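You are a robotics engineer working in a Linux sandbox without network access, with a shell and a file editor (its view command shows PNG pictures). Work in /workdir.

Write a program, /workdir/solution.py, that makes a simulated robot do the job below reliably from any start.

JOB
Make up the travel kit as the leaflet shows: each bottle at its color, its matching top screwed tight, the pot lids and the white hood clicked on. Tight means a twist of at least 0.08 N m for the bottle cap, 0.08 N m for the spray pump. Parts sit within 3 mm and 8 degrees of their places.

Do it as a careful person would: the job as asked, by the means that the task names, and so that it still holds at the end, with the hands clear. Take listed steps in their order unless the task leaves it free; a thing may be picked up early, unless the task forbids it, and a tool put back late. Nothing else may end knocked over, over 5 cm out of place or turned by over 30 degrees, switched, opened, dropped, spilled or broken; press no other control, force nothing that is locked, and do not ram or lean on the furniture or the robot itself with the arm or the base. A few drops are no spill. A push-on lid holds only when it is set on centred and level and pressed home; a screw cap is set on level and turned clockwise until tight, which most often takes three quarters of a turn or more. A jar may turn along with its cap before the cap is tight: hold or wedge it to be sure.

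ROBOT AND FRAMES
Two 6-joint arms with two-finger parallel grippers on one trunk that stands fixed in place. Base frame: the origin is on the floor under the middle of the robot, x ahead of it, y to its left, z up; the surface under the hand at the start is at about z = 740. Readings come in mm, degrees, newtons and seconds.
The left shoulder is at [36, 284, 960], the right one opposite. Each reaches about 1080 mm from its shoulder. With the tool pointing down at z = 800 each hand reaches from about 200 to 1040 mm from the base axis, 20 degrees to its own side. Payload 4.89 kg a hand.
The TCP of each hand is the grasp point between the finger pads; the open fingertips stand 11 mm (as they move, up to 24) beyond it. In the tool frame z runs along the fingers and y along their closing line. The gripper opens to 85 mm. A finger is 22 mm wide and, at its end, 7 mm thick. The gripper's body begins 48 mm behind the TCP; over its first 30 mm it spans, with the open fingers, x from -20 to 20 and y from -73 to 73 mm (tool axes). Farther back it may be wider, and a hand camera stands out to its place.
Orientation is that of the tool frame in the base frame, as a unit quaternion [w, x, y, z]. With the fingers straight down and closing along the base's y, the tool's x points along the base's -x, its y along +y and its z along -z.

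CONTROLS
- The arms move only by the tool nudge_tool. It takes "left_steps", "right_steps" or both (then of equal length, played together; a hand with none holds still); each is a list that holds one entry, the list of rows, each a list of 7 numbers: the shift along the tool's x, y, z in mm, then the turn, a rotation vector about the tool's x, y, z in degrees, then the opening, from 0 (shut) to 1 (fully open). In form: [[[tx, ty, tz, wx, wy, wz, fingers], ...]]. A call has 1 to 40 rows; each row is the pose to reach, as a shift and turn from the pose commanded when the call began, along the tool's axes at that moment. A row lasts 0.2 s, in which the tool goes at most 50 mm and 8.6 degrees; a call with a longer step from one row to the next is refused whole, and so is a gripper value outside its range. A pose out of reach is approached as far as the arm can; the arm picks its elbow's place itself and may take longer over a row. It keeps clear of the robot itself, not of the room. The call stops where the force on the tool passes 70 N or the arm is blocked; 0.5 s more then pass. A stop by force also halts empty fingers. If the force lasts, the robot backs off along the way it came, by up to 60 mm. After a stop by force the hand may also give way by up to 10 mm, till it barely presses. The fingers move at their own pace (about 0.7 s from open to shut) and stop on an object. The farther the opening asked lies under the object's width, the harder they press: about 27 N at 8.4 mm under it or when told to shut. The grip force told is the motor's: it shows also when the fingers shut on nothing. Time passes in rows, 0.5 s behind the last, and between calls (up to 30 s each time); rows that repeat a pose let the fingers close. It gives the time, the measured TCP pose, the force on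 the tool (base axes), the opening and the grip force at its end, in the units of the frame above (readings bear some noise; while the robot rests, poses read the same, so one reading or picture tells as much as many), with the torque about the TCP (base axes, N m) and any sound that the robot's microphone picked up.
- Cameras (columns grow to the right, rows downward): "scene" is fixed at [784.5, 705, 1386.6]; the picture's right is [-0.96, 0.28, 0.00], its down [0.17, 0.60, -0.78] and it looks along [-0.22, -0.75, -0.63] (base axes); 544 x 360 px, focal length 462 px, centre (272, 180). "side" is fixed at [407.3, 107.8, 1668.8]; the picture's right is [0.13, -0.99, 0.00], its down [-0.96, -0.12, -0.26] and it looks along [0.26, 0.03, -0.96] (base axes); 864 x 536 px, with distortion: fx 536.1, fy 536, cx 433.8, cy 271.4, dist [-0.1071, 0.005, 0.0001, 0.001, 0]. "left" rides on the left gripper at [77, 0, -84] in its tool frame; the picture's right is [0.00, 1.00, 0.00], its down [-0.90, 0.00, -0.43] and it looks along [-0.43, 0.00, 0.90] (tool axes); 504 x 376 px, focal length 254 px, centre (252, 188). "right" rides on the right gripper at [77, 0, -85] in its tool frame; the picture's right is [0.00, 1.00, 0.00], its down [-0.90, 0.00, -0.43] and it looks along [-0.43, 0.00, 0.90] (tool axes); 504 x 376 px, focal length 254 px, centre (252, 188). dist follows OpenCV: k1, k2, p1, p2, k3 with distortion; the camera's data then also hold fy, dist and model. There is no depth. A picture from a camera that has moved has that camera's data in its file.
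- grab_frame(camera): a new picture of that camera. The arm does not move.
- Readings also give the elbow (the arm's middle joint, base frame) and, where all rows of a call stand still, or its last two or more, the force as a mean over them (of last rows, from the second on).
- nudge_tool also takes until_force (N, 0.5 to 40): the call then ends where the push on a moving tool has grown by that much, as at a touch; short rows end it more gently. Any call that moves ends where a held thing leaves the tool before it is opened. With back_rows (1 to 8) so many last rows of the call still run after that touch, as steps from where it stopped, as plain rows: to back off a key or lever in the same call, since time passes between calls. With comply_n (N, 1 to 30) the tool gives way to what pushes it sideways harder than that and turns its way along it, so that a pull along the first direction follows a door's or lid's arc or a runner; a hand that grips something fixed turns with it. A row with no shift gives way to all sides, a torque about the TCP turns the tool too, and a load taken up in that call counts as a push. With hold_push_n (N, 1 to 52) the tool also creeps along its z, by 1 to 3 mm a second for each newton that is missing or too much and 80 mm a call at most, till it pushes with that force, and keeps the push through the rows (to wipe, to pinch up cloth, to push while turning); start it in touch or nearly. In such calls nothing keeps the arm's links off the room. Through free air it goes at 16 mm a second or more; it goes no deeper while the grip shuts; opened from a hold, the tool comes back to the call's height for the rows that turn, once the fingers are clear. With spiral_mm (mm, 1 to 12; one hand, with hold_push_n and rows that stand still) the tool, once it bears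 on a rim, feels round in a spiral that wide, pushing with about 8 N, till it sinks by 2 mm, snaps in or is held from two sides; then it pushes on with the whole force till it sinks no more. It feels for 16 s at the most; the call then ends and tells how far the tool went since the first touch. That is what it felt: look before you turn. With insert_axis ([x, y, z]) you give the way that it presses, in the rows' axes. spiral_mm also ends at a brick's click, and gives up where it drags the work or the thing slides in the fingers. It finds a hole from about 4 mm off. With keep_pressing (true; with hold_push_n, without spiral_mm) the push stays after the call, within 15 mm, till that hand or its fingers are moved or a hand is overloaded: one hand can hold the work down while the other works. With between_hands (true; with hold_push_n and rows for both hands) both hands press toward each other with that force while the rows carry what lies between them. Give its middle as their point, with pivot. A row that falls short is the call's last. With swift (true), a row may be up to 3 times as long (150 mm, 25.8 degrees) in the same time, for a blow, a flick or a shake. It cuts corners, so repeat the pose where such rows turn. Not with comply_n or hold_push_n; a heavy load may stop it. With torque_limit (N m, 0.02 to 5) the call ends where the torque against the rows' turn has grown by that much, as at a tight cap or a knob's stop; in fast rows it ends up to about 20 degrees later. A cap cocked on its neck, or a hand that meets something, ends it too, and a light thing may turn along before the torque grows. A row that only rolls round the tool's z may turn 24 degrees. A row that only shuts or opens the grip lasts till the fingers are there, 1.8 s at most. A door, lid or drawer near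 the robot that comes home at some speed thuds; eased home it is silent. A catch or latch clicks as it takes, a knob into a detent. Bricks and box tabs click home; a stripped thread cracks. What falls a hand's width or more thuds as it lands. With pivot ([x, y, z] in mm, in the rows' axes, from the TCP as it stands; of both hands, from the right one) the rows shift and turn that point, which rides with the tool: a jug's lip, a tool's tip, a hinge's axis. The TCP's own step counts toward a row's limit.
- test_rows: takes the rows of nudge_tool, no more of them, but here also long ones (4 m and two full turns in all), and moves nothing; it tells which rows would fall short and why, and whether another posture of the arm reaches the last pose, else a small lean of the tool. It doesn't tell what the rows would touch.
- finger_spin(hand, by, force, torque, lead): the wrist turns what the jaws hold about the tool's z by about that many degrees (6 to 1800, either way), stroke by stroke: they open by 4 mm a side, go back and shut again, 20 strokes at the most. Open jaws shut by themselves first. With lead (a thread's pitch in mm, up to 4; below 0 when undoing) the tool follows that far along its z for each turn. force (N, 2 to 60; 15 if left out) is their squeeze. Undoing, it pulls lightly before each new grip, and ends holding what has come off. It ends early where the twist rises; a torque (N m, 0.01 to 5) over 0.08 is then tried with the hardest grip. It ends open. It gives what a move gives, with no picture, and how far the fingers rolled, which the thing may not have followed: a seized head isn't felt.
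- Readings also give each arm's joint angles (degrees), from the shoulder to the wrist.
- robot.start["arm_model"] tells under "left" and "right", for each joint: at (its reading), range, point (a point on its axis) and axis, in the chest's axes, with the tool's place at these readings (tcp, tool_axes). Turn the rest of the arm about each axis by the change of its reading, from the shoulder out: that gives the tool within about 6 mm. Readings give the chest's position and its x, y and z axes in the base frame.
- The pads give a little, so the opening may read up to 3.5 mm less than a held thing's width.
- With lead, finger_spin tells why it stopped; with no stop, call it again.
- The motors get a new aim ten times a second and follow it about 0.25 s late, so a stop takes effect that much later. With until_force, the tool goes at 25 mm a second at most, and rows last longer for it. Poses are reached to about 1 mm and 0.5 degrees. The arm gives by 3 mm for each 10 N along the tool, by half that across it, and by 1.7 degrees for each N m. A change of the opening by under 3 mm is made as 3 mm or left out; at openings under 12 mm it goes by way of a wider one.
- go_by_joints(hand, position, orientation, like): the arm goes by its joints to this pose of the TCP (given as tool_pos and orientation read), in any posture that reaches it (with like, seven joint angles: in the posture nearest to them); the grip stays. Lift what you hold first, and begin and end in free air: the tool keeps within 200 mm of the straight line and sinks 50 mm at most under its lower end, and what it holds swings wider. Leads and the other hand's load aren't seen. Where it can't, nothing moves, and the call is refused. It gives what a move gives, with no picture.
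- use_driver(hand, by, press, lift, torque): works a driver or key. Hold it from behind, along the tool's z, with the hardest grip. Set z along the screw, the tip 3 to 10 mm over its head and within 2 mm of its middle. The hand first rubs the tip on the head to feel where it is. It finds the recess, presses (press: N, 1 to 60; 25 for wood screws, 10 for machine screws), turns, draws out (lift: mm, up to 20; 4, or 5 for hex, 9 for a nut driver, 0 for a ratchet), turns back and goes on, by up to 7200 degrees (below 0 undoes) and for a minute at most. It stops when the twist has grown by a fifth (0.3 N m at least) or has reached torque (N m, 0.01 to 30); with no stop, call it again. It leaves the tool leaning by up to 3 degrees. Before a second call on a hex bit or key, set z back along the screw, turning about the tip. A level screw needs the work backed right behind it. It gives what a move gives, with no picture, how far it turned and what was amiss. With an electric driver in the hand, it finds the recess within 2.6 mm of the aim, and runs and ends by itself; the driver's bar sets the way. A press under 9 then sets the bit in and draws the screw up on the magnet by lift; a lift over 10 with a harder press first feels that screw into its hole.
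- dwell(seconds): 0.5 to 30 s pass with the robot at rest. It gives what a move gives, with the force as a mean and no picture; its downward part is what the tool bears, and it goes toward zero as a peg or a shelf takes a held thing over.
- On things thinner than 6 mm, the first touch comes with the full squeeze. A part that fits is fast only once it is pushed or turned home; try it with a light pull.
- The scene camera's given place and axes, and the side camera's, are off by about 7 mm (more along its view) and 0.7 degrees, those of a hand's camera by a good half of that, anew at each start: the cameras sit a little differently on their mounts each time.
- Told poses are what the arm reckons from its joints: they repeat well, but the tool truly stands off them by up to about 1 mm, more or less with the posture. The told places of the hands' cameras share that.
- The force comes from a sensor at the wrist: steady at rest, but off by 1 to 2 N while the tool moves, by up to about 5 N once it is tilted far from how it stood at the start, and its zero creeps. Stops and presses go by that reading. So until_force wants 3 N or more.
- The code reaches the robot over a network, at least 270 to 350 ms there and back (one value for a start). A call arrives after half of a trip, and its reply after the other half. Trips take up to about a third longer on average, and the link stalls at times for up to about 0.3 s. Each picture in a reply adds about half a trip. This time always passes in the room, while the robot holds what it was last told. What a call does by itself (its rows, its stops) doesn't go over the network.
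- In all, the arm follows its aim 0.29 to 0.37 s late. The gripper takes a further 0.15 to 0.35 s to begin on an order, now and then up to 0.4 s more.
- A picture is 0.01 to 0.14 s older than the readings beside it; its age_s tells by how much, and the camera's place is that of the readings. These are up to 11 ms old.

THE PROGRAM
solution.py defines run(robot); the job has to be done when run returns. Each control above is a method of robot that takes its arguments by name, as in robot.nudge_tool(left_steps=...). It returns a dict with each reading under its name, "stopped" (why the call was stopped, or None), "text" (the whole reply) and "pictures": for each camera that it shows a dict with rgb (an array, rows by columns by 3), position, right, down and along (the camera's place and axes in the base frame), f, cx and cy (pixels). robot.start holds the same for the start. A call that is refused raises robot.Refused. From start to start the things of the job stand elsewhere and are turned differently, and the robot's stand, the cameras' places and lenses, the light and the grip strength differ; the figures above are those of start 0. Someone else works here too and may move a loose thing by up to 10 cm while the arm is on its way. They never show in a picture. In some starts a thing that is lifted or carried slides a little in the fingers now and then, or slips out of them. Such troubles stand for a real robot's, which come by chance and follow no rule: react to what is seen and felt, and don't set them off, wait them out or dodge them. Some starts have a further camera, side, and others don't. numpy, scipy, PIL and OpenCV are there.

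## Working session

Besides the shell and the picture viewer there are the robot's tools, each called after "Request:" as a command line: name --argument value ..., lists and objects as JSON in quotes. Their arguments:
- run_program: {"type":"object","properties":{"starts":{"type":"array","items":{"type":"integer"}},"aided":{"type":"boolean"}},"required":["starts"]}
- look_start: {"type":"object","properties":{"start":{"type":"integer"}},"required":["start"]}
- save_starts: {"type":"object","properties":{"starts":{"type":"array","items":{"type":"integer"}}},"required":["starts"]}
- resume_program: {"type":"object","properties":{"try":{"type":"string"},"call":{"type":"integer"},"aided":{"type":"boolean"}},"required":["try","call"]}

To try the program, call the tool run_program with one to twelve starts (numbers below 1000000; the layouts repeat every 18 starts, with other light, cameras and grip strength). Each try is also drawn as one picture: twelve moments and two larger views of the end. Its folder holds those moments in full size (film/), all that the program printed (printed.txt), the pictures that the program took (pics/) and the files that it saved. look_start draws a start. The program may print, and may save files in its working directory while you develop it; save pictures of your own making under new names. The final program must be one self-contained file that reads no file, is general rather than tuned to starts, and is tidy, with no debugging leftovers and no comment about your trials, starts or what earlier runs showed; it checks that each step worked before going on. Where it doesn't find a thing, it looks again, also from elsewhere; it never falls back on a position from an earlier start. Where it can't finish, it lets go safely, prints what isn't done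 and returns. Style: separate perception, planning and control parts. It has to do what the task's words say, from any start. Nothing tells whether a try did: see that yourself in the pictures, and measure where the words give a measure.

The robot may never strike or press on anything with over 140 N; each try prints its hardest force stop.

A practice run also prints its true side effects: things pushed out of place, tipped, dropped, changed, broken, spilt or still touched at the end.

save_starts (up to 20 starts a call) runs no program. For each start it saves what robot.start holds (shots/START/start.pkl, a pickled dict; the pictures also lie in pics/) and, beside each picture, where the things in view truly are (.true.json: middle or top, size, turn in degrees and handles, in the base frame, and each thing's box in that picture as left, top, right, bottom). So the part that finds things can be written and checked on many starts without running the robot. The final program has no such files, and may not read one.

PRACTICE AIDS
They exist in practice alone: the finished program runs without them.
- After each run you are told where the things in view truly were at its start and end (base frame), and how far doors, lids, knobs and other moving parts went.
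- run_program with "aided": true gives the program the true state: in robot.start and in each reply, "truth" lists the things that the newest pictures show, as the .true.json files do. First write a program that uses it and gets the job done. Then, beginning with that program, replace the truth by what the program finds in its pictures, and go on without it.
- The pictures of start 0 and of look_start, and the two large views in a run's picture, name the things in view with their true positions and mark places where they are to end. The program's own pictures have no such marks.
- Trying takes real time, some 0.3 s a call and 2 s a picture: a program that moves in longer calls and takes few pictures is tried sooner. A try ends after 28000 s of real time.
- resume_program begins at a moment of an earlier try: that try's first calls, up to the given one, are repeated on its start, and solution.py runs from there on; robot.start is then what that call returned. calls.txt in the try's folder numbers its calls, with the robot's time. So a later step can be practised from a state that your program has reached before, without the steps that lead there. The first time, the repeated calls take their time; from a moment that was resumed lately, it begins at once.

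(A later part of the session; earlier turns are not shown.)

```bash
cd /workdir; cat src/d_planning.py src/e_control.py
```

```text
# ======================================================================================
# Planning
# ======================================================================================

TALLEST_PART = 95.0


class Setback(Exception):
    """An attempt did not work out; the message says what was seen or felt."""


class Relief:
    """The heights of what stands on the table, widened by several margins.

    It is drawn in the caddy's frame. The leaflets lean back behind the caddy, and the next work
    place begins beyond the scrap tray; both are kept clear of as a whole.
    """

    MARGINS, TABLE = (1.5, 4, 8, 16), 2.0
    ORIGIN, SIZE = np.array([-520, -420]), (1000, 900)
    LEAFLET_FOOT, LEAFLET_SLOPE, LEAFLET_TOP, WALL = 98, 1.96, 270, 330
    NEIGHBOUR, NEIGHBOUR_TOP = -375, 190

    def __init__(self, frame, bodies=(), floor=0.0):
        self.to_map = inverse(frame)
        self.floor = floor
        x, y = np.arange(self.SIZE[0]) + self.ORIGIN[0], np.arange(self.SIZE[1]) + self.ORIGIN[1]
        self.layers = []
        for margin in self.MARGINS:
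            behind = np.clip((y + margin - self.LEAFLET_FOOT) * self.LEAFLET_SLOPE, self.TABLE,
                             self.LEAFLET_TOP + margin) + 1000 * (y > self.WALL)
            beside = self.NEIGHBOUR_TOP * (x < self.NEIGHBOUR + margin)
            self.layers.append(np.maximum.outer(beside, behind).astype(np.float32))
        for body in [Body(FENCE, frame), *bodies]:
            self._draw(body)

    def _cells(self, points):
        cells = np.rint(points[..., :2] - self.ORIGIN).astype(int)
        return np.clip(cells, 0, np.subtract(self.SIZE, 1))

    def _draw(self, body):
        points = transform(self.to_map @ body.pose, body.shape.dense_skin)
        cells = self._cells(points)
        low = np.maximum(cells.min(0) - 18, 0)
        high = np.minimum(cells.max(0) + 19, self.SIZE)
        patch = np.full(high - low, -99, np.float32)
        np.maximum.at(patch, tuple((cells - low).T), points[:, 2])
        for margin, layer in zip(self.MARGINS, self.layers):
            disc = cv2.getStructuringElement(cv2.MORPH_ELLIPSE, (2 * int(margin + 0.5) + 1,) * 2)
            window = layer[low[0]:high[0], low[1]:high[1]]
            np.maximum(window, cv2.dilate(patch, disc) + 0.6 * margin, out=window)

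    def overlap(self, points, level=-1):
        """How far each set of points would have to rise to be clear by that level's margin."""
        return self._overlaps(points, [level])[0]

    def crowding(self, points):
        """How close each set of points comes to things; infinite where it would touch them."""
        touch, *nearness = self._overlaps(points, range(len(self.MARGINS)))
        costs = np.array([4, 1.5, 0.6]) @ ramp(np.array(nearness), 0, 12)
        return np.where(touch > 0, np.inf, costs)

    def _overlaps(self, points, levels):
        points = transform(self.to_map, points)
        cells = self._cells(points) @ (self.SIZE[1], 1)
        return [(np.maximum(self.layers[level].take(cells), self.floor) - points[..., 2]).max(-1)
                for level in levels]

    def room(self, spots):
        """How far the bare table reaches round each spot."""
        bare = np.uint8(self.layers[0] <= self.TABLE)
        cells = self._cells(transform(self.to_map, spots))
        return cv2.distanceTransform(bare, cv2.DIST_L2, 5)[cells[:, 0], cells[:, 1]]


def rise_needed(model, relief, tools, carried):
    """How far each tool pose must rise for the hand, its load and the arm to pass freely."""
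    return np.maximum(relief.overlap(transform(tools, carried)),
                      relief.overlap(model.link_points(tools)) + 15)


def sweep(start, goal, long_way):
    """Tool poses from start to goal, with the yaw turned the short or the long way round."""
    (lean_a, yaw_a), (lean_b, yaw_b) = lean_and_yaw(start), lean_and_yaw(goal)
    spin = wrapped(yaw_b - yaw_a)
    spin -= long_way * np.copysign(360, spin)
    way = goal[:3, 3] - start[:3, 3]
    count = int(max(length(way) / 28, np.hypot(spin, length(lean_b - lean_a)) / 7.5)) + 1
    return np.array([shift(start[:3, 3] + t * way) @ turn(lean_a + t * (lean_b - lean_a))
                     @ pointing_down(yaw_a + t * spin) for t in np.linspace(0, 1, count + 1)])


def plan_route(model, relief, start, goal, carried):
    """Poses that lead up from start, over everything in between, and to goal or above it."""
    halfway = shift(model.base + (480, 0, 60)) @ pointing_down(180)
    for stops in ([start, goal], [start, halfway, goal]):
        for ways in itertools.product((False, True), repeat=len(stops) - 1):
            tools = np.concatenate([sweep(*leg) for leg in zip(stops, stops[1:], ways)])
            heights = tools[:, 2, 3] + rise_needed(model, relief, tools, carried)
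            heights = np.maximum(heights, min(start[2, 3], goal[2, 3]))
            padded = np.pad(heights, 1, mode="edge")
            heights = np.max([padded[:-2], heights, padded[2:]], axis=0)
            heights[[0, -1]] = np.maximum(heights[[0, -1]], tools[[0, -1], 2, 3])
            hump = np.minimum(np.maximum.accumulate(heights),
                              np.maximum.accumulate(heights[::-1])[::-1])
            tools[:, 2, 3] = np.maximum(hump, tools[:, 2, 3])
            rolls = model.solve(tools)[0][:, -1]
            least = min(model.slack(start[None])[0], 0) - 5
            if model.slack(tools).min() > least and np.abs(np.diff(rolls)).max() < 60:
                return [tools[0], *tools]
    raise Setback("there is no clear way for the arm")


def plan_view(model, relief, target, distance, yaw, pitch, gap=FULL_GAP):
    """The reachable pose nearest to the wanted one that has target in the hand camera's view.

    Gives how much it differs from the wish, and the pose.
    """
    aim = transform(CAMERA_ON_TOOL, unit(np.array([0, -0.16, 1])) * distance)
    options = list(itertools.product(range(-165, 181, 15), (-35, -22, -10, 0, 12, 25, 38)))
    tools = np.array([shift(target) @ pointing_down(yaw + a, b) @ shift(-aim) for a, b in options])
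    rises = np.maximum(rise_needed(model, relief, tools, gripper_points(gap)), 0)
    tools[:, 2, 3] += rises
    costs = np.array([abs(a) / 30 + abs(b - pitch) / 15 for a, b in options]) + rises / 20
    costs[model.slack(tools) < 4] = np.inf
    return costs.min(), tools[costs.argmin()]


def plan_parking(model, relief):
    """A pose beside the robot where the hand is out of the other arm's way and view."""
    tools = np.array([shift(model.base + model.PARKING + X * ahead) @ pointing_down(180)
                      for ahead in (0, -40, 40)])
    return tools[np.argmin(rise_needed(model, relief, tools, gripper_points(FULL_GAP)) > 0)]


MAX_LEAN = 56.0
LOOK_HEIGHT = 55.0
SPARE_AREA = ((-320, 185), (-170, 50))


@lru_cache(maxsize=None)
def grasps_on(shape, hold):
    """Tool poses in a part's frame that pinch the hold and nothing wider, and how poor each is."""
    tip, span = fingertip(hold.width), hold.high - hold.low
    if hold.by_ends:
        return np.array([shift(shape.middle) @ turn(X, side) @ shift(Z * (depth - tip))
                         for side in (90, -90) for depth in (6, 0)]), np.array([1.0, 2.0] * 2)
    pitches = [pitch for pitch in range(-180, 180, 5) if pitch % 15 == 0 or 30 < pitch % 90 < 60]
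    heights = np.arange(hold.low - 7.5, hold.high + 8, 2 if span < 30 else 4)
    places = np.array([shift((x, 0, z)) for x in range(-12, 13, 2) for z in heights])
    turns = np.array([pointing_down(0, pitch) @ shift(-Z * tip) for pitch in pitches])
    poses = (places[:, None] @ turns).reshape(-1, 4, 4)
    axis = np.linspace(hold.low, hold.high, 40)
    x, _, z = transform(inverse(poses), axis[:, None] * Z).T
    pinched = (np.abs(x) < 9) & (z < tip - 2) & (z > tip - 36)
    count = pinched.sum(axis=0) + 1e-6
    contact = span * count / len(axis)
    costs = (14 / contact + np.abs(np.sum(x * pinched, axis=0)) / count / 7
             + np.abs(axis @ pinched / count - shape.middle[2]) / 60
             + 0.7 * (np.abs(poses[:, 0, 2] * poses[:, 2, 2]) > 0.01))
    x, y, z = transform(inverse(poses), shape.coarse_skin).T
    too_wide = (np.abs(x) < 14) & (z < tip + 3) & (np.abs(y) > hold.width / 2 + 0.5)
    too_deep = (np.abs(x) < 23) & (z < tip - 42)
    good = (contact > 3.5) & ~np.any(too_wide | too_deep, axis=0)
    return poses[good], costs[good]


def symmetric_poses(shape, pose):
    """The poses in which a shape fills the same space as at pose."""
    if not shape.is_round:
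        return np.array([pose @ turn(Z, roll) for roll in range(0, 360, 90)])
    level = azimuth(pose[2, :3])
    return np.array([pose @ turn(Z, level + roll) for roll in range(0, 360, 15)])


def resting_places(relief, part, tilt):
    """Poses at this tilt on the freest spots of the table."""
    grid = itertools.product(*(range(low, high + 1, 10) for low, high in SPARE_AREA), [0.0])
    spots = transform(inverse(relief.to_map), np.array(list(grid)))
    room = relief.room(spots) - part.shape.radius
    merit = np.minimum(room, 45) - length(spots - part.centre) / 20
    chosen = []
    for index in np.argsort(-merit):
        if room[index] > -10 and all(length(spots[index] - other) > 45 for other in chosen):
            chosen.append(spots[index])
    leaning = turn(Y, tilt) @ shift(-part.shape.middle)
    rise = -transform(leaning, part.shape.corners)[:, 2].min()
    poses = np.array([shift(spot + Z * rise) @ turn(Z, yaw) @ leaning
                      for spot in chosen[:5] for yaw in range(0, 360, 30)]).reshape(-1, 4, 4)
    return poses[relief.overlap(transform(poses, part.shape.coarse_skin), 1) < relief.TABLE + 1]


@dataclass
class Transfer:
    """How a part is moved: by which arm, between which poses of the part, held how."""
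    cost: float
    arm: int
    part: Body
    source: np.ndarray
    target: np.ndarray
    grasp: np.ndarray
    width: float
    opening: float
    to_seat: bool = False


class GraspPlanner:
    """Chooses the arm and the grasp for one part among the other things on the table.

    tried are the tool poses of earlier attempts, which are avoided where there is a choice.
    """

    def __init__(self, models, arm_costs, frame, bodies, part, tried=()):
        self.models, self.arm_costs, self.frame = models, np.array(arm_costs), frame
        self.tried = tried
        self.part, self.others = part, [body for body in bodies if body is not part]
        self.relief = Relief(frame, self.others)

    def about(self, part, without=()):
        """A planner for this or another part, as if some things were not there."""
        bodies = [body for body in (self.part, *self.others) if body not in without]
        return GraspPlanner(self.models, self.arm_costs, self.frame, bodies, part, self.tried)

    def _rough_costs(self, tools, width, opening):
        """The cost of each tool pose's lean; infinite where the fingers' ends have no room."""
        lean = angle_between(tools[..., :3, 2], -Z)
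        usable = (lean < MAX_LEAN) & (np.abs(tools[..., 2, 1]) < 0.45)
        ends = np.vstack([finger_ends(width), finger_ends(opening)])
        usable[usable] = self.relief.overlap(transform(tools[usable], ends), 0) <= 0
        return np.where(usable, (lean / 40) ** 2, np.inf)

    def _costs(self, tools, width, opening):
        """For each arm, how awkward each tool pose is; infinite where blocked or out of reach."""
        shape, tools = tools.shape[:-2], tools.reshape(-1, 4, 4)
        costs = np.tile(self._rough_costs(tools, width, opening), (len(self.models), 1))
        for pose in self.tried:
            costs += 2.0 * ((length(tools[:, :3, 3] - pose[:3, 3]) < 15)
                            & (length(tools[:, :3, :3] - pose[:3, :3]).max(axis=1) < 0.35))
        for arm_costs, model in zip(costs, self.models):
            usable = np.isfinite(arm_costs)
            slack = np.minimum(*(model.slack(raised(tools[usable], rise)) for rise in (0, 100)))
            links = self.relief.overlap(model.link_points(tools[usable]))
            arm_costs[usable] += np.where((slack > 0) & (links < -15),
                                          ramp(slack, 20, 0) + ramp(links, -50, -15), np.inf)
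        usable = np.flatnonzero(np.isfinite(costs.min(axis=0)))
        for batch in np.array_split(usable, len(usable) // 200 + 1):
            points = transform(tools[batch], gripper_points(round(opening)))
            costs[:, batch] += self.relief.crowding(points)
        return costs.reshape(len(costs), *shape)

    def _camera_costs(self, tools):
        """The camera is best on the side away from the leaflet, where it looks at the caddy."""
        return 0.5 * (1 + tools[..., :3, 0] @ self.frame[:3, 1])

    def _best_of(self, grasps, grasp_costs, width, sources, targets, target_costs):
        openings = np.minimum((width + 15, width + 8), FULL_GAP)
        picks = np.concatenate([self._costs(sources[:, None] @ grasps, width, opening) + 1.2 * rank
                                for rank, opening in enumerate(openings)], axis=1)
        usable = np.isfinite(picks.min(axis=(0, 1)))
        if not usable.any():
            return None
        picks, grasps, tools = picks[..., usable], grasps[usable], targets[:, None] @ grasps[usable]
        places = self._costs(tools, width, openings[1]) + self._camera_costs(tools) + target_costs
        totals = (picks.min(axis=1) + places.min(axis=1) + self.arm_costs[:, None]
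                  + grasp_costs[usable])
        arm, best = np.unravel_index(totals.argmin(), totals.shape)
        if np.isinf(totals[arm, best]):
            return None
        rank, source = divmod(picks[arm, :, best].argmin(), len(sources))
        return Transfer(totals[arm, best], arm, self.part, sources[source],
                        targets[places[arm, :, best].argmin()], grasps[best], width, openings[rank])

    def transfer(self, targets, hold, steepest=180, target_costs=0.0):
        """The least awkward way to one of the target poses by this hold, or None.

        steepest limits the angle between the fingers and the part's axis.
        """
        sources = symmetric_poses(self.part.shape, self.part.pose)
        grasps, costs = grasps_on(self.part.shape, hold)
        bounds = np.where(angle_between(grasps[:, :3, 2], -Z) <= steepest + 1, costs, np.inf)
        for poses in (sources, targets):
            usable = np.isfinite(bounds)
            bounds[usable] += self._rough_costs(poses[:, None] @ grasps[usable], hold.width,
                                                hold.width + 8).min(axis=0, initial=np.inf)
        order = np.argsort(bounds)[:np.isfinite(bounds).sum()]
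        if len(order) > 200:
            order = order[np.unique(np.geomspace(1, len(order), 260).astype(int)) - 1]
        best = None
        for first in range(0, len(order), 12):
            batch = order[first:first + 12]
            if best and best.cost < bounds[batch[0]] + self.arm_costs[best.arm] + 2.5:
                break
            plan = self._best_of(grasps[batch], costs[batch], hold.width, sources, targets,
                                 np.reshape(target_costs, (-1, 1)))
            if plan and (not best or plan.cost < best.cost):
                best = plan
        return best

    def _ease_of_righting(self, poses):
        """How awkward it would be to take the part, lying at each pose, with leaning fingers."""
        hold = self.part.kind.holds[0]
        grasps = np.array([shift(Z * (hold.low + hold.high) / 2) @ pointing_down(0, pitch)
                           @ shift(-Z * (fingertip(hold.width) + 2)) for pitch in (-45, 45)])
        rolled = np.array([symmetric_poses(self.part.shape, pose) for pose in poses])
        tools = rolled[:, :, None] @ grasps
        return self._costs(tools, hold.width, hold.width + 15).min(axis=(0, 2, 3))

    def to_table(self, tilt, holds, for_righting=False):
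        """A transfer to a free spot of the table, where the part is to rest at this tilt."""
        targets = resting_places(self.relief, self.part, tilt)
        costs = self._ease_of_righting(targets) if for_righting and len(targets) else 0.0
        plans = [self.transfer(targets, hold, target_costs=costs + 2 * (hold is not holds[0]))
                 for hold in holds]
        return min(filter(None, plans), key=lambda plan: plan.cost, default=None)

    def progress(self, seat):
        """A transfer to the seat, or else to the table in a posture or place nearer to that."""
        kind, tilt = self.part.kind, self.part.tilt
        seats, main = symmetric_poses(kind.shape, seat), kind.holds[0]
        plan = self.transfer(seats, main, 20 if kind.stands_firm else MAX_LEAN)
        if not plan and kind.stands_firm:
            if upright := self.to_table(0, [main]):
                return upright
            plan = self.transfer(seats, main)
        if plan:
            return replace(plan, to_seat=True)
        lying = [rest for rest in kind.tilts if 0 < rest < 180]
        if tilt > 20:
            plan = self.to_table(min(lying, key=lambda rest: abs(rest - tilt)),
                                 kind.holds if 60 < tilt < 120 else [main], True)
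        return plan or self.set_aside()

    def set_aside(self):
        """A transfer to a freer spot that leaves the part's posture as it is."""
        kind, tilt = self.part.kind, self.part.tilt
        return self.to_table(min(kind.tilts, key=lambda rest: abs(rest - tilt)),
                             kind.holds if 60 < tilt < 120 else kind.holds[:1])

    def from_above(self, point, width=0, opening=0, turning=False):
        """The arm and the upright tool pose whose fingertips, shut to width, are at a point."""
        tools = np.array([shift(point + Z * fingertip(width)) @ pointing_down(yaw)
                          for yaw in range(0, 360, 15)])
        costs = self._costs(tools, opening, opening) + self._camera_costs(tools)
        costs += self.arm_costs[:, None]
        if turning:
            costs += np.nan_to_num([np.abs(model.solve(tools)[0][:, -1]) / 100
                                    for model in self.models])
        arm, best = np.unravel_index(costs.argmin(), costs.shape)
        if np.isinf(costs[arm, best]):
            raise Setback(f"there is no room for the hand above the {self.part.kind.name}")
        return arm, tools[best]

    def drag(self, rank):
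        """How shut fingers draw the lying part toward more room: arm, tool pose and stroke.

        The part rolls across its axis and slides along it; rank picks the best way or the next.
        """
        hold = self.part.kind.holds[0]
        top = transform(self.part.pose, Z * (hold.low + hold.high) / 2) + Z * hold.width / 2
        along = unit(self.part.pose[:3, 2] * (1, 1, 0))
        strokes = np.kron([[1], [-1]], [24 * np.cross(Z, along), 36 * along])
        stroke = strokes[np.argsort(-self.relief.room(top + strokes))[rank]]
        return *self.from_above(top - 4 * unit(stroke)), stroke


def plan_move(planner, seat, loose):
    """The next transfer on the part's way to its seat; if it is hemmed in, one of a neighbour.

    Gives None where neither can be taken.
    """
    part = planner.part
    if plan := planner.progress(seat):
        return plan
    neighbours = sorted((other for other in loose if other is not part),
                        key=lambda other: length(other.centre - part.centre))
    for count in (1, 2, 3):
        if planner.about(part, without=neighbours[:count]).progress(seat):
            for other in neighbours[:count][::-1]:
                if plan := planner.about(other).set_aside():
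                    return plan
    return None

# ======================================================================================
# Control
# ======================================================================================


class Hand:
    """One arm with its gripper and camera."""

    def __init__(self, robot, side):
        self.robot, self.side = robot, side
        self.model = ArmModel(side, robot.start)
        self.calibration = Calibration()
        self.sounds = []
        self._read(robot.start)
        self.opening = self.gap
        self._forget_aim()

    def _read(self, reply):
        w, x, y, z = reply[f"{self.side}_orientation"]
        self.pose = make_pose(Rotation.from_quat([x, y, z, w]).as_matrix(),
                              reply[f"{self.side}_tool_pos"])
        self.gap = reply[f"{self.side}_finger_gap"]
        self.sounds += [line for line in reply["text"].splitlines() if line.startswith("heard")]

    def _forget_aim(self):
        self.aim, self.arrivals = self.pose.copy(), 0

    def _refine_aim(self):
        """Rows count from the commanded pose, which the arrivals in free air tell on average."""
        miss = self.pose[:3, 3] - self.aim[:3, 3]
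        twist = rotation_vector(self.pose @ inverse(self.aim))
        self.arrivals = 1 if length(miss) > 2.2 or length(twist) > 1.5 else self.arrivals + 1
        share = 1 / min(self.arrivals, 8)
        self.aim = shift(share * miss) @ turned_about(self.aim, self.aim[:3, 3], share * twist)

    def _call(self, control, **arguments):
        """Use one of the robot's controls; gives its reply."""
        try:
            reply = control(**arguments)
        except self.robot.Refused as refusal:
            raise Setback(f"the robot refused: {refusal}") from refusal
        self._read(reply)
        return reply

    def _nudge(self, poses, **options):
        rows = []
        for pose in poses:
            step = inverse(self.aim) @ pose
            rows.append([*step[:3, 3].tolist(), *rotation_vector(step).tolist(),
                         float(min(self.opening / FULL_GAP, 1))])
        options[f"{self.side}_steps"] = [rows]
        return self._call(self.robot.nudge_tool, **options)["stopped"]

    def _send(self, poses, **options):
        stop = self._nudge(poses, **options)
        self.aim = poses[-1].copy()
        if stop and "as much as was asked" not in stop:
            self._forget_aim()
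            raise Setback(stop.split(";")[0])
        return bool(stop)

    def _divide(self, poses, step):
        rows, last = [], self.aim
        for pose in poses:
            way, twist = pose[:3, 3] - last[:3, 3], rotation_vector(pose @ inverse(last))
            count = int(max(length(way) / step, length(twist) / 8.2)) + 1
            rows += [shift(t * way) @ turned_about(last, last[:3, 3], t * twist)
                     for t in np.arange(1, count + 1) / count]
            last = pose
        return rows

    def move(self, *poses, step=32):
        """Go through free air along these poses."""
        rows = self._divide([*poses, poses[-1]], step)
        for first in range(0, len(rows), 21):
            self._send(rows[first:first + 21])
        self._refine_aim()

    def travel(self, relief, goal, load=()):
        """Go to goal, or as close above it as is free, with load as points in the tool frame."""
        carried = np.vstack([gripper_points(round(self.gap)), *load])
        route = plan_route(self.model, relief, self.aim, goal, carried)
        self.move(*route)
        if length(self.pose[:3, 3] - route[-1][:3, 3]) > 6:
            self.move(route[-1])
        if length(self.pose[:3, 3] - route[-1][:3, 3]) > 6:
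            raise Setback("the arm fell short of its goal")

    def feel(self, goal, force, step):
        """Go straight toward goal until something pushes back; tells whether something did."""
        direction = unit(goal[:3, 3] - self.aim[:3, 3])
        rows = self._divide([goal], step)
        for first in range(0, len(rows), 40):
            if self._send(rows[first:first + 40], until_force=force):
                short = (self.pose[:3, 3] - self.aim[:3, 3]) @ direction
                self.aim = shift(short * direction) @ self.aim
                return True
        return False

    def seek(self, force, radius):
        """Bear down on a rim and feel round in a spiral until the held part sinks in."""
        self._nudge([self.aim] * 3, hold_push_n=force, spiral_mm=radius,
                    insert_axis=(-self.aim[2, :3]).tolist())
        self._forget_aim()

    def drag(self, stroke, force):
        """Bear down on what is under the fingertips, and draw them over it."""
        rows = self._divide([shift(stroke) @ self.aim], 3)
        self._nudge([self.aim] * 4 + rows, hold_push_n=force)
        self._forget_aim()

    def set_opening(self, opening):
        self.opening = opening
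        self._send([self.aim])

    def look(self):
        picture = self.robot.grab_frame(camera=self.side)["pictures"][self.side]
        return View(picture, self.calibration, self.pose, self.gap)

    def hoist(self, height):
        self.move(raised(self.aim, height))

    def grip(self, width):
        """Shut the fingers; tells whether they stopped on something of this width."""
        self.set_opening(0.0)
        return -4.0 < self.gap - width < 2.5

    def twist(self, angle, **options):
        """Turn what is between the fingers; gives how far, and whether the torque was reached."""
        reply = self._call(self.robot.finger_spin, hand=self.side, by=angle, force=20, **options)
        self._forget_aim()
        self.opening = self.gap
        return abs(reply["fingers rolled"]), "torque asked" in (reply["stopped"] or "")
```

```bash
cd /workdir; sed -n 1,300p src/f_job.py
```

```text
# ======================================================================================
# The job
# ======================================================================================

ATTEMPTS = 10
TIGHT_TORQUE, THREAD_LEAD, LEAST_TURN = 0.18, 3.0, 180.0
CLICK_FORCE = 27.0


@dataclass(eq=False)
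class Step:
    """One part's place in the kit: in the caddy, or on the part of an earlier step.

    On a rim the part would stand higher by rim; slack is how much higher it sits before it is
    screwed or pressed home. part is the part once it is there, turned how far it has been screwed.
    """
    kind: Kind
    offset: tuple
    rim: float
    base: "Step" = None
    fastening: str = None
    slack: float = 0.0
    part: Body = None
    turned: float = 0.0
    fastened: bool = False
    done: bool = False
    attempts: int = 0
    drags: int = 0
    tried: list = field(default_factory=list)


def leaflet_steps():
    bottles = {colour: Step(BOTTLES[colour], pocket, 18)
               for colour, pocket in BOTTLE_POCKETS.items()}
    caps = [Step(kind, (0, 0, 66.5), 11.5, bottles[colour], "screw", 5.2)
            for colour, kind in CAPS.items()]
    pump = Step(PUMP, (0, 0, 14.3), 11.5, bottles["pink"], "screw", 5.2)
    hood = Step(HOOD, (0, 0, 70), 17.5, pump, "press", 3.0)
    pots = [Step(POT, pocket, 8) for pocket in POT_POCKETS]
    lids = [Step(LID, (0, 0, 20), 6.6, pot, "press", 1.0) for pot in pots]
    return [*bottles.values(), *caps, pump, hood, *pots, *lids, Step(FUNNEL, FUNNEL_HOLE, 15)]


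@dataclass
class Load:
    """A part in the fingers.

    in_hand is its pose in the tool frame and appearance that pose as the hand's camera alone
    tells it; taken_from is the tool pose that took it.
    """
    part: Body
    width: float
    in_hand: np.ndarray
    appearance: np.ndarray
    taken_from: np.ndarray

    @property
    def points(self):
        return transform(self.in_hand, self.part.shape.coarse_skin)


class Bench:
    """What is known of the table: the caddy, the fixtures, and the loose and seated parts."""

    def __init__(self):
        self.steps = leaflet_steps()
        self.caddy = None
        self.fixtures, self.loose = [], []
        self.surveyed = self.all_found = False

    def bodies(self, without=None):
        seated = [step.part for step in self.steps if step.part]
        return [body for body in (self.caddy, *self.fixtures, *seated, *self.loose)
                if body is not without]

    def relief(self, without=None):
        return Relief(self.caddy.pose, self.bodies(without))

    def airspace(self):
        """The relief for travel: above every loose part, wherever someone may have put it."""
        heights = [part.shape.height for part in self.loose if part.kind is not PUMP]
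        heights.append(POT.shape.height if self.surveyed and self.all_found else TALLEST_PART)
        return Relief(self.caddy.pose, self.bodies(), max(heights) + 8)

    def seat(self, step):
        """The pose in which the step's part is to end."""
        return (self.seat(step.base) if step.base else self.caddy.pose) @ shift(step.offset)

    def sits_at(self, step, part):
        """Whether the part is on the step's seat, as far down as it should be by now."""
        miss = transform(inverse(self.seat(step)), part.pose[:3, 3])
        highest = 2.5 if step.fastened else step.slack + 2.5
        return length(miss[:2]) < 4 and -2.5 < miss[2] < highest and part.tilt < 6

    def unseat(self, step):
        """Count the step's part as loose again, so that it is taken off and set on anew."""
        self.loose.append(step.part)
        step.part = None

    def track_caddy(self, view, held):
        """Set the caddy, and what sits in it, to where a close view shows it."""
        others = [*self.bodies(without=self.caddy), held]
        caddy = fit_pose(self.caddy, [view], (1.5, 1.5, 0.01, 0.01, 0.01, 0.1), others)
        verdict = judge(caddy, [view], others)
        if verdict.seen and verdict.edges < PLAUSIBLE:
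            raise Setback("the caddy is not where it was")
        for step in self.steps:
            if step.part:
                step.part.pose = caddy.pose @ inverse(self.caddy.pose) @ step.part.pose
        self.caddy.pose = caddy.pose

    def track(self, part, views, spread=ON_TABLE, hidden_by=(), axes=np.eye(3), least=PLAUSIBLE):
        """Set the part to where the views show it; tells whether they do."""
        others = [*self.bodies(without=part), *hidden_by]
        fitted = fit_pose(part, views, spread, others, axes)
        if judge(fitted, views, others).score < least:
            return False
        part.pose = fitted.pose
        return True

    def next_step(self):
        """The first step of the leaflet that is open and can be tried, or None."""
        return next((step for step in self.steps if not step.done and step.attempts < ATTEMPTS
                     and (not step.base or step.base.done)), None)

    def missing(self):
        """The kinds of part that are still needed but whose place is not known."""
        kinds = [step.kind for step in self.steps if not step.part]
        for part in self.loose:
            kinds.remove(part.kind)
        return kinds

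    def measure(self, part, views):
        """A copy of a seated part where the views show it relative to the caddy, and a verdict."""
        caddy = fit_pose(self.caddy, views, UPRIGHT, self.bodies(without=self.caddy))
        bias, others = caddy.pose @ inverse(self.caddy.pose), self.bodies(without=part)
        fitted = fit_pose(Body(part.shape, bias @ part.pose), views, UPRIGHT, others)
        return Body(part.shape, inverse(bias) @ fitted.pose), judge(fitted, views, others)

    def inspect(self, views):
        """Measure the topmost seated parts; reopens and gives the steps that are out of place."""
        covered, reopened = [step.base for step in self.steps if step.part], []
        for step in [step for step in self.steps if step.part and step not in covered]:
            part, verdict = self.measure(step.part, views)
            if verdict.seen <= 1:
                continue
            if verdict.score >= PLAUSIBLE and self.sits_at(step, part):
                step.part.pose = part.pose
                step.done = step.fastened or not step.fastening
            else:
                step.part, step.done, self.surveyed = None, False, False
                reopened.append(step)
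        return reopened

    def update(self, views):
        """Check the known parts against views of the whole table, and search for the others."""
        self.loose = [part for part in self.loose if self.track(part, views, least=CONVINCING)]
        for shape in FIXTURES:
            if not self._fixture(shape):
                fixture = find(shape, (0,), self.caddy, views, self.bodies(without=self.caddy),
                               CONVINCING)
                self.fixtures += [fixture] if fixture else []
        self.search(views, CONVINCING)
        if self.inspect(views):
            self.search(views, CONVINCING)
        self.all_found = bool(self._fixture(PUMP_STAND)) and not self.missing()

    def search(self, views, least):
        """Search for the missing parts: the coloured and the large ones first."""
        for kind in sorted(self.missing(), key=lambda kind: (kind.shape.anchor[0] == "white",
                                                             -kind.shape.radius)):
            self._search_for(kind, views, least)

    def _fixture(self, shape):
        return next((fixture for fixture in self.fixtures if fixture.shape is shape), None)

    def _search_for(self, kind, views, least):
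        """Find one more part of this kind, be it on a seat, in its stand or anywhere."""
        steps = [step for step in self.steps
                 if step.kind is kind and not step.part and (not step.base or step.base.part)]
        guesses = [raised(self.seat(step), rise) for step in steps
                   for rise in (0, step.slack, step.rim)]
        if kind is PUMP and self._fixture(PUMP_STAND):
            guesses.append(raised(self._fixture(PUMP_STAND).pose, 4))
        part = find(kind.shape, kind.tilts, self.caddy, views, self.bodies(without=self.caddy),
                    least, guesses)
        if part:
            part.kind = kind
            if step := next((step for step in steps if self.sits_at(step, part)), None):
                step.part = part
            else:
                self.loose.append(part)


class Job:
    """Carries out the leaflet's steps with one hand at a time while the other is parked."""

    # Where to look from: the spot in the caddy's frame, the distance, the tool's yaw and pitch.
    CALIBRATION_LOOKS = (((0, 15), 230, 0, 25), ((0, 15), 220, 0, -22), ((0, 15), 220, 90, 12),
                         ((-120, -10), 250, 0, 8), ((0, 15), 220, -90, 12), ((120, -10), 250, 0, 8))
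    CLOSE_LOOKS = (((0, -10), 135, 0, 0), ((-15, 0), 135, 90, 0))
    SURVEY_LOOKS = (((140, 0), 270, 0, 12), ((130, -130), 270, 0, 12), ((-40, -130), 270, 0, 12),
                    ((-230, -130), 270, 0, 12), ((-220, 0), 270, 0, 12), ((-40, 10), 260, 0, 25))
    SECOND_LOOKS = (((140, 20), 230, 70, 12), ((130, -150), 230, -70, 0), ((0, 30), 230, 70, 12),
                    ((-80, -150), 230, 70, 0), ((-290, -120), 250, -70, 12),
                    ((-200, 30), 230, 70, 12))
    FINAL_LOOKS = (((0, 0), 230, 55, -22), ((0, 0), 230, 0, -22), ((0, 0), 230, -55, -22))

    def __init__(self, robot):
        self.robot = robot
        self.hands = [Hand(robot, side) for side in ("left", "right")]
        self.models = [hand.model for hand in self.hands]
        self.hand = None
        self.bench = Bench()
        self.held = None

    # ---- Sharing the table between the arms

    def arm_costs(self):
        return [0.0 if hand is self.hand else 1.5 for hand in self.hands]

    def planner(self, part, tried=()):
        return GraspPlanner(self.models, self.arm_costs(), self.bench.caddy.pose,
                            self.bench.bodies(), part, tried)

    def park(self, hand):
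        airspace = self.bench.airspace()
        hand.travel(airspace, plan_parking(hand.model, airspace))

    def use(self, arm):
        hand = self.hands[arm]
        if hand is not self.hand:
            self.park(self.hands[1 - arm])
            self.hand = hand
        return hand

    # ---- Looking

    def look_at(self, spot, distance, yaw, pitch, arm_costs=None, closely=False):
        """A view of a spot of the table, by whichever hand takes it more easily.

        To look closely the hand leaves the airspace, so that is only for spots known to be free.
        """
        frame, airspace = self.bench.caddy.pose, self.bench.airspace()
        relief = self.bench.relief() if closely else airspace
        plans = [plan_view(model, relief, transform(frame, np.array([*spot, 20.0])), distance,
                           azimuth(-frame[:3, 1]) + yaw, pitch) for model in self.models]
        costs = np.add([cost for cost, _ in plans], arm_costs or self.arm_costs())
        if np.isinf(costs.min()):
            return []
        hand, tool = self.use(costs.argmin()), plans[costs.argmin()][1]
        hand.opening = FULL_GAP
        hand.travel(airspace, tool)
        if closely:
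            hand.feel(tool, 5, 5)
        return [hand.look()]

    def locate_caddy(self):
        """Find the caddy from where the hands are, or else by turning them about."""
        def spot(hands):
            scene = self.robot.grab_frame(camera="scene")["pictures"]["scene"]
            return find_caddy([hand.look() for hand in hands]) or find_caddy([View(scene)])

        caddy = spot(self.hands)
        for yaw, hand in itertools.product((180, 120, 240, 60), self.hands):
            if not caddy:
                position = hand.aim[:3, 3] * (1, 1, 0) + Z * (TABLE_GUESS + 340)
                hand.hoist(position[2] - hand.aim[2, 3])
                hand.move(*sweep(hand.aim, shift(position) @ pointing_down(yaw, 10), False))
                caddy = spot([hand])
        if not caddy:
            raise Setback("the caddy was not found")
        self.bench.caddy = caddy

    def calibrate(self, arm):
        """Fit the caddy and the hand camera's true place to views from several sides.

        Gives the caddy and those views.
        """
        only = [0 if other == arm else np.inf for other in range(2)]
        camera = self.hands[arm].calibration = Calibration()
        views = [view for look in self.CALIBRATION_LOOKS for view in self.look_at(*look, only)]
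        caddy = find_caddy(views[:1]) or find_caddy(views[1:])
        if not caddy:
            raise Setback("the caddy does not show from close by")
        caddy = fit_pose(caddy, views, (8, 8, 8, 0.01, 0.01, 3), camera=camera,
                         reaches=(16, 12, 8, 5, 3, 1.5))
        for view in views:
            del view.clear
        camera.grey = caddy_grey(caddy, views)
        if judge(caddy, views).edges < CONVINCING:
            raise Setback("the hand camera could not be calibrated")
        self.bench.caddy = caddy
        views += [view for look in self.CLOSE_LOOKS for view in self.look_at(*look, only, True)]
        return fit_pose(caddy, views, (2, 2, 2, 0.001, 0.001, 1), camera=camera), views

    def calibrate_both(self):
        """Calibrate both hand cameras, so that they agree on the table's height."""
        results = [self.calibrate(arm) for arm in (1, 0)]
```

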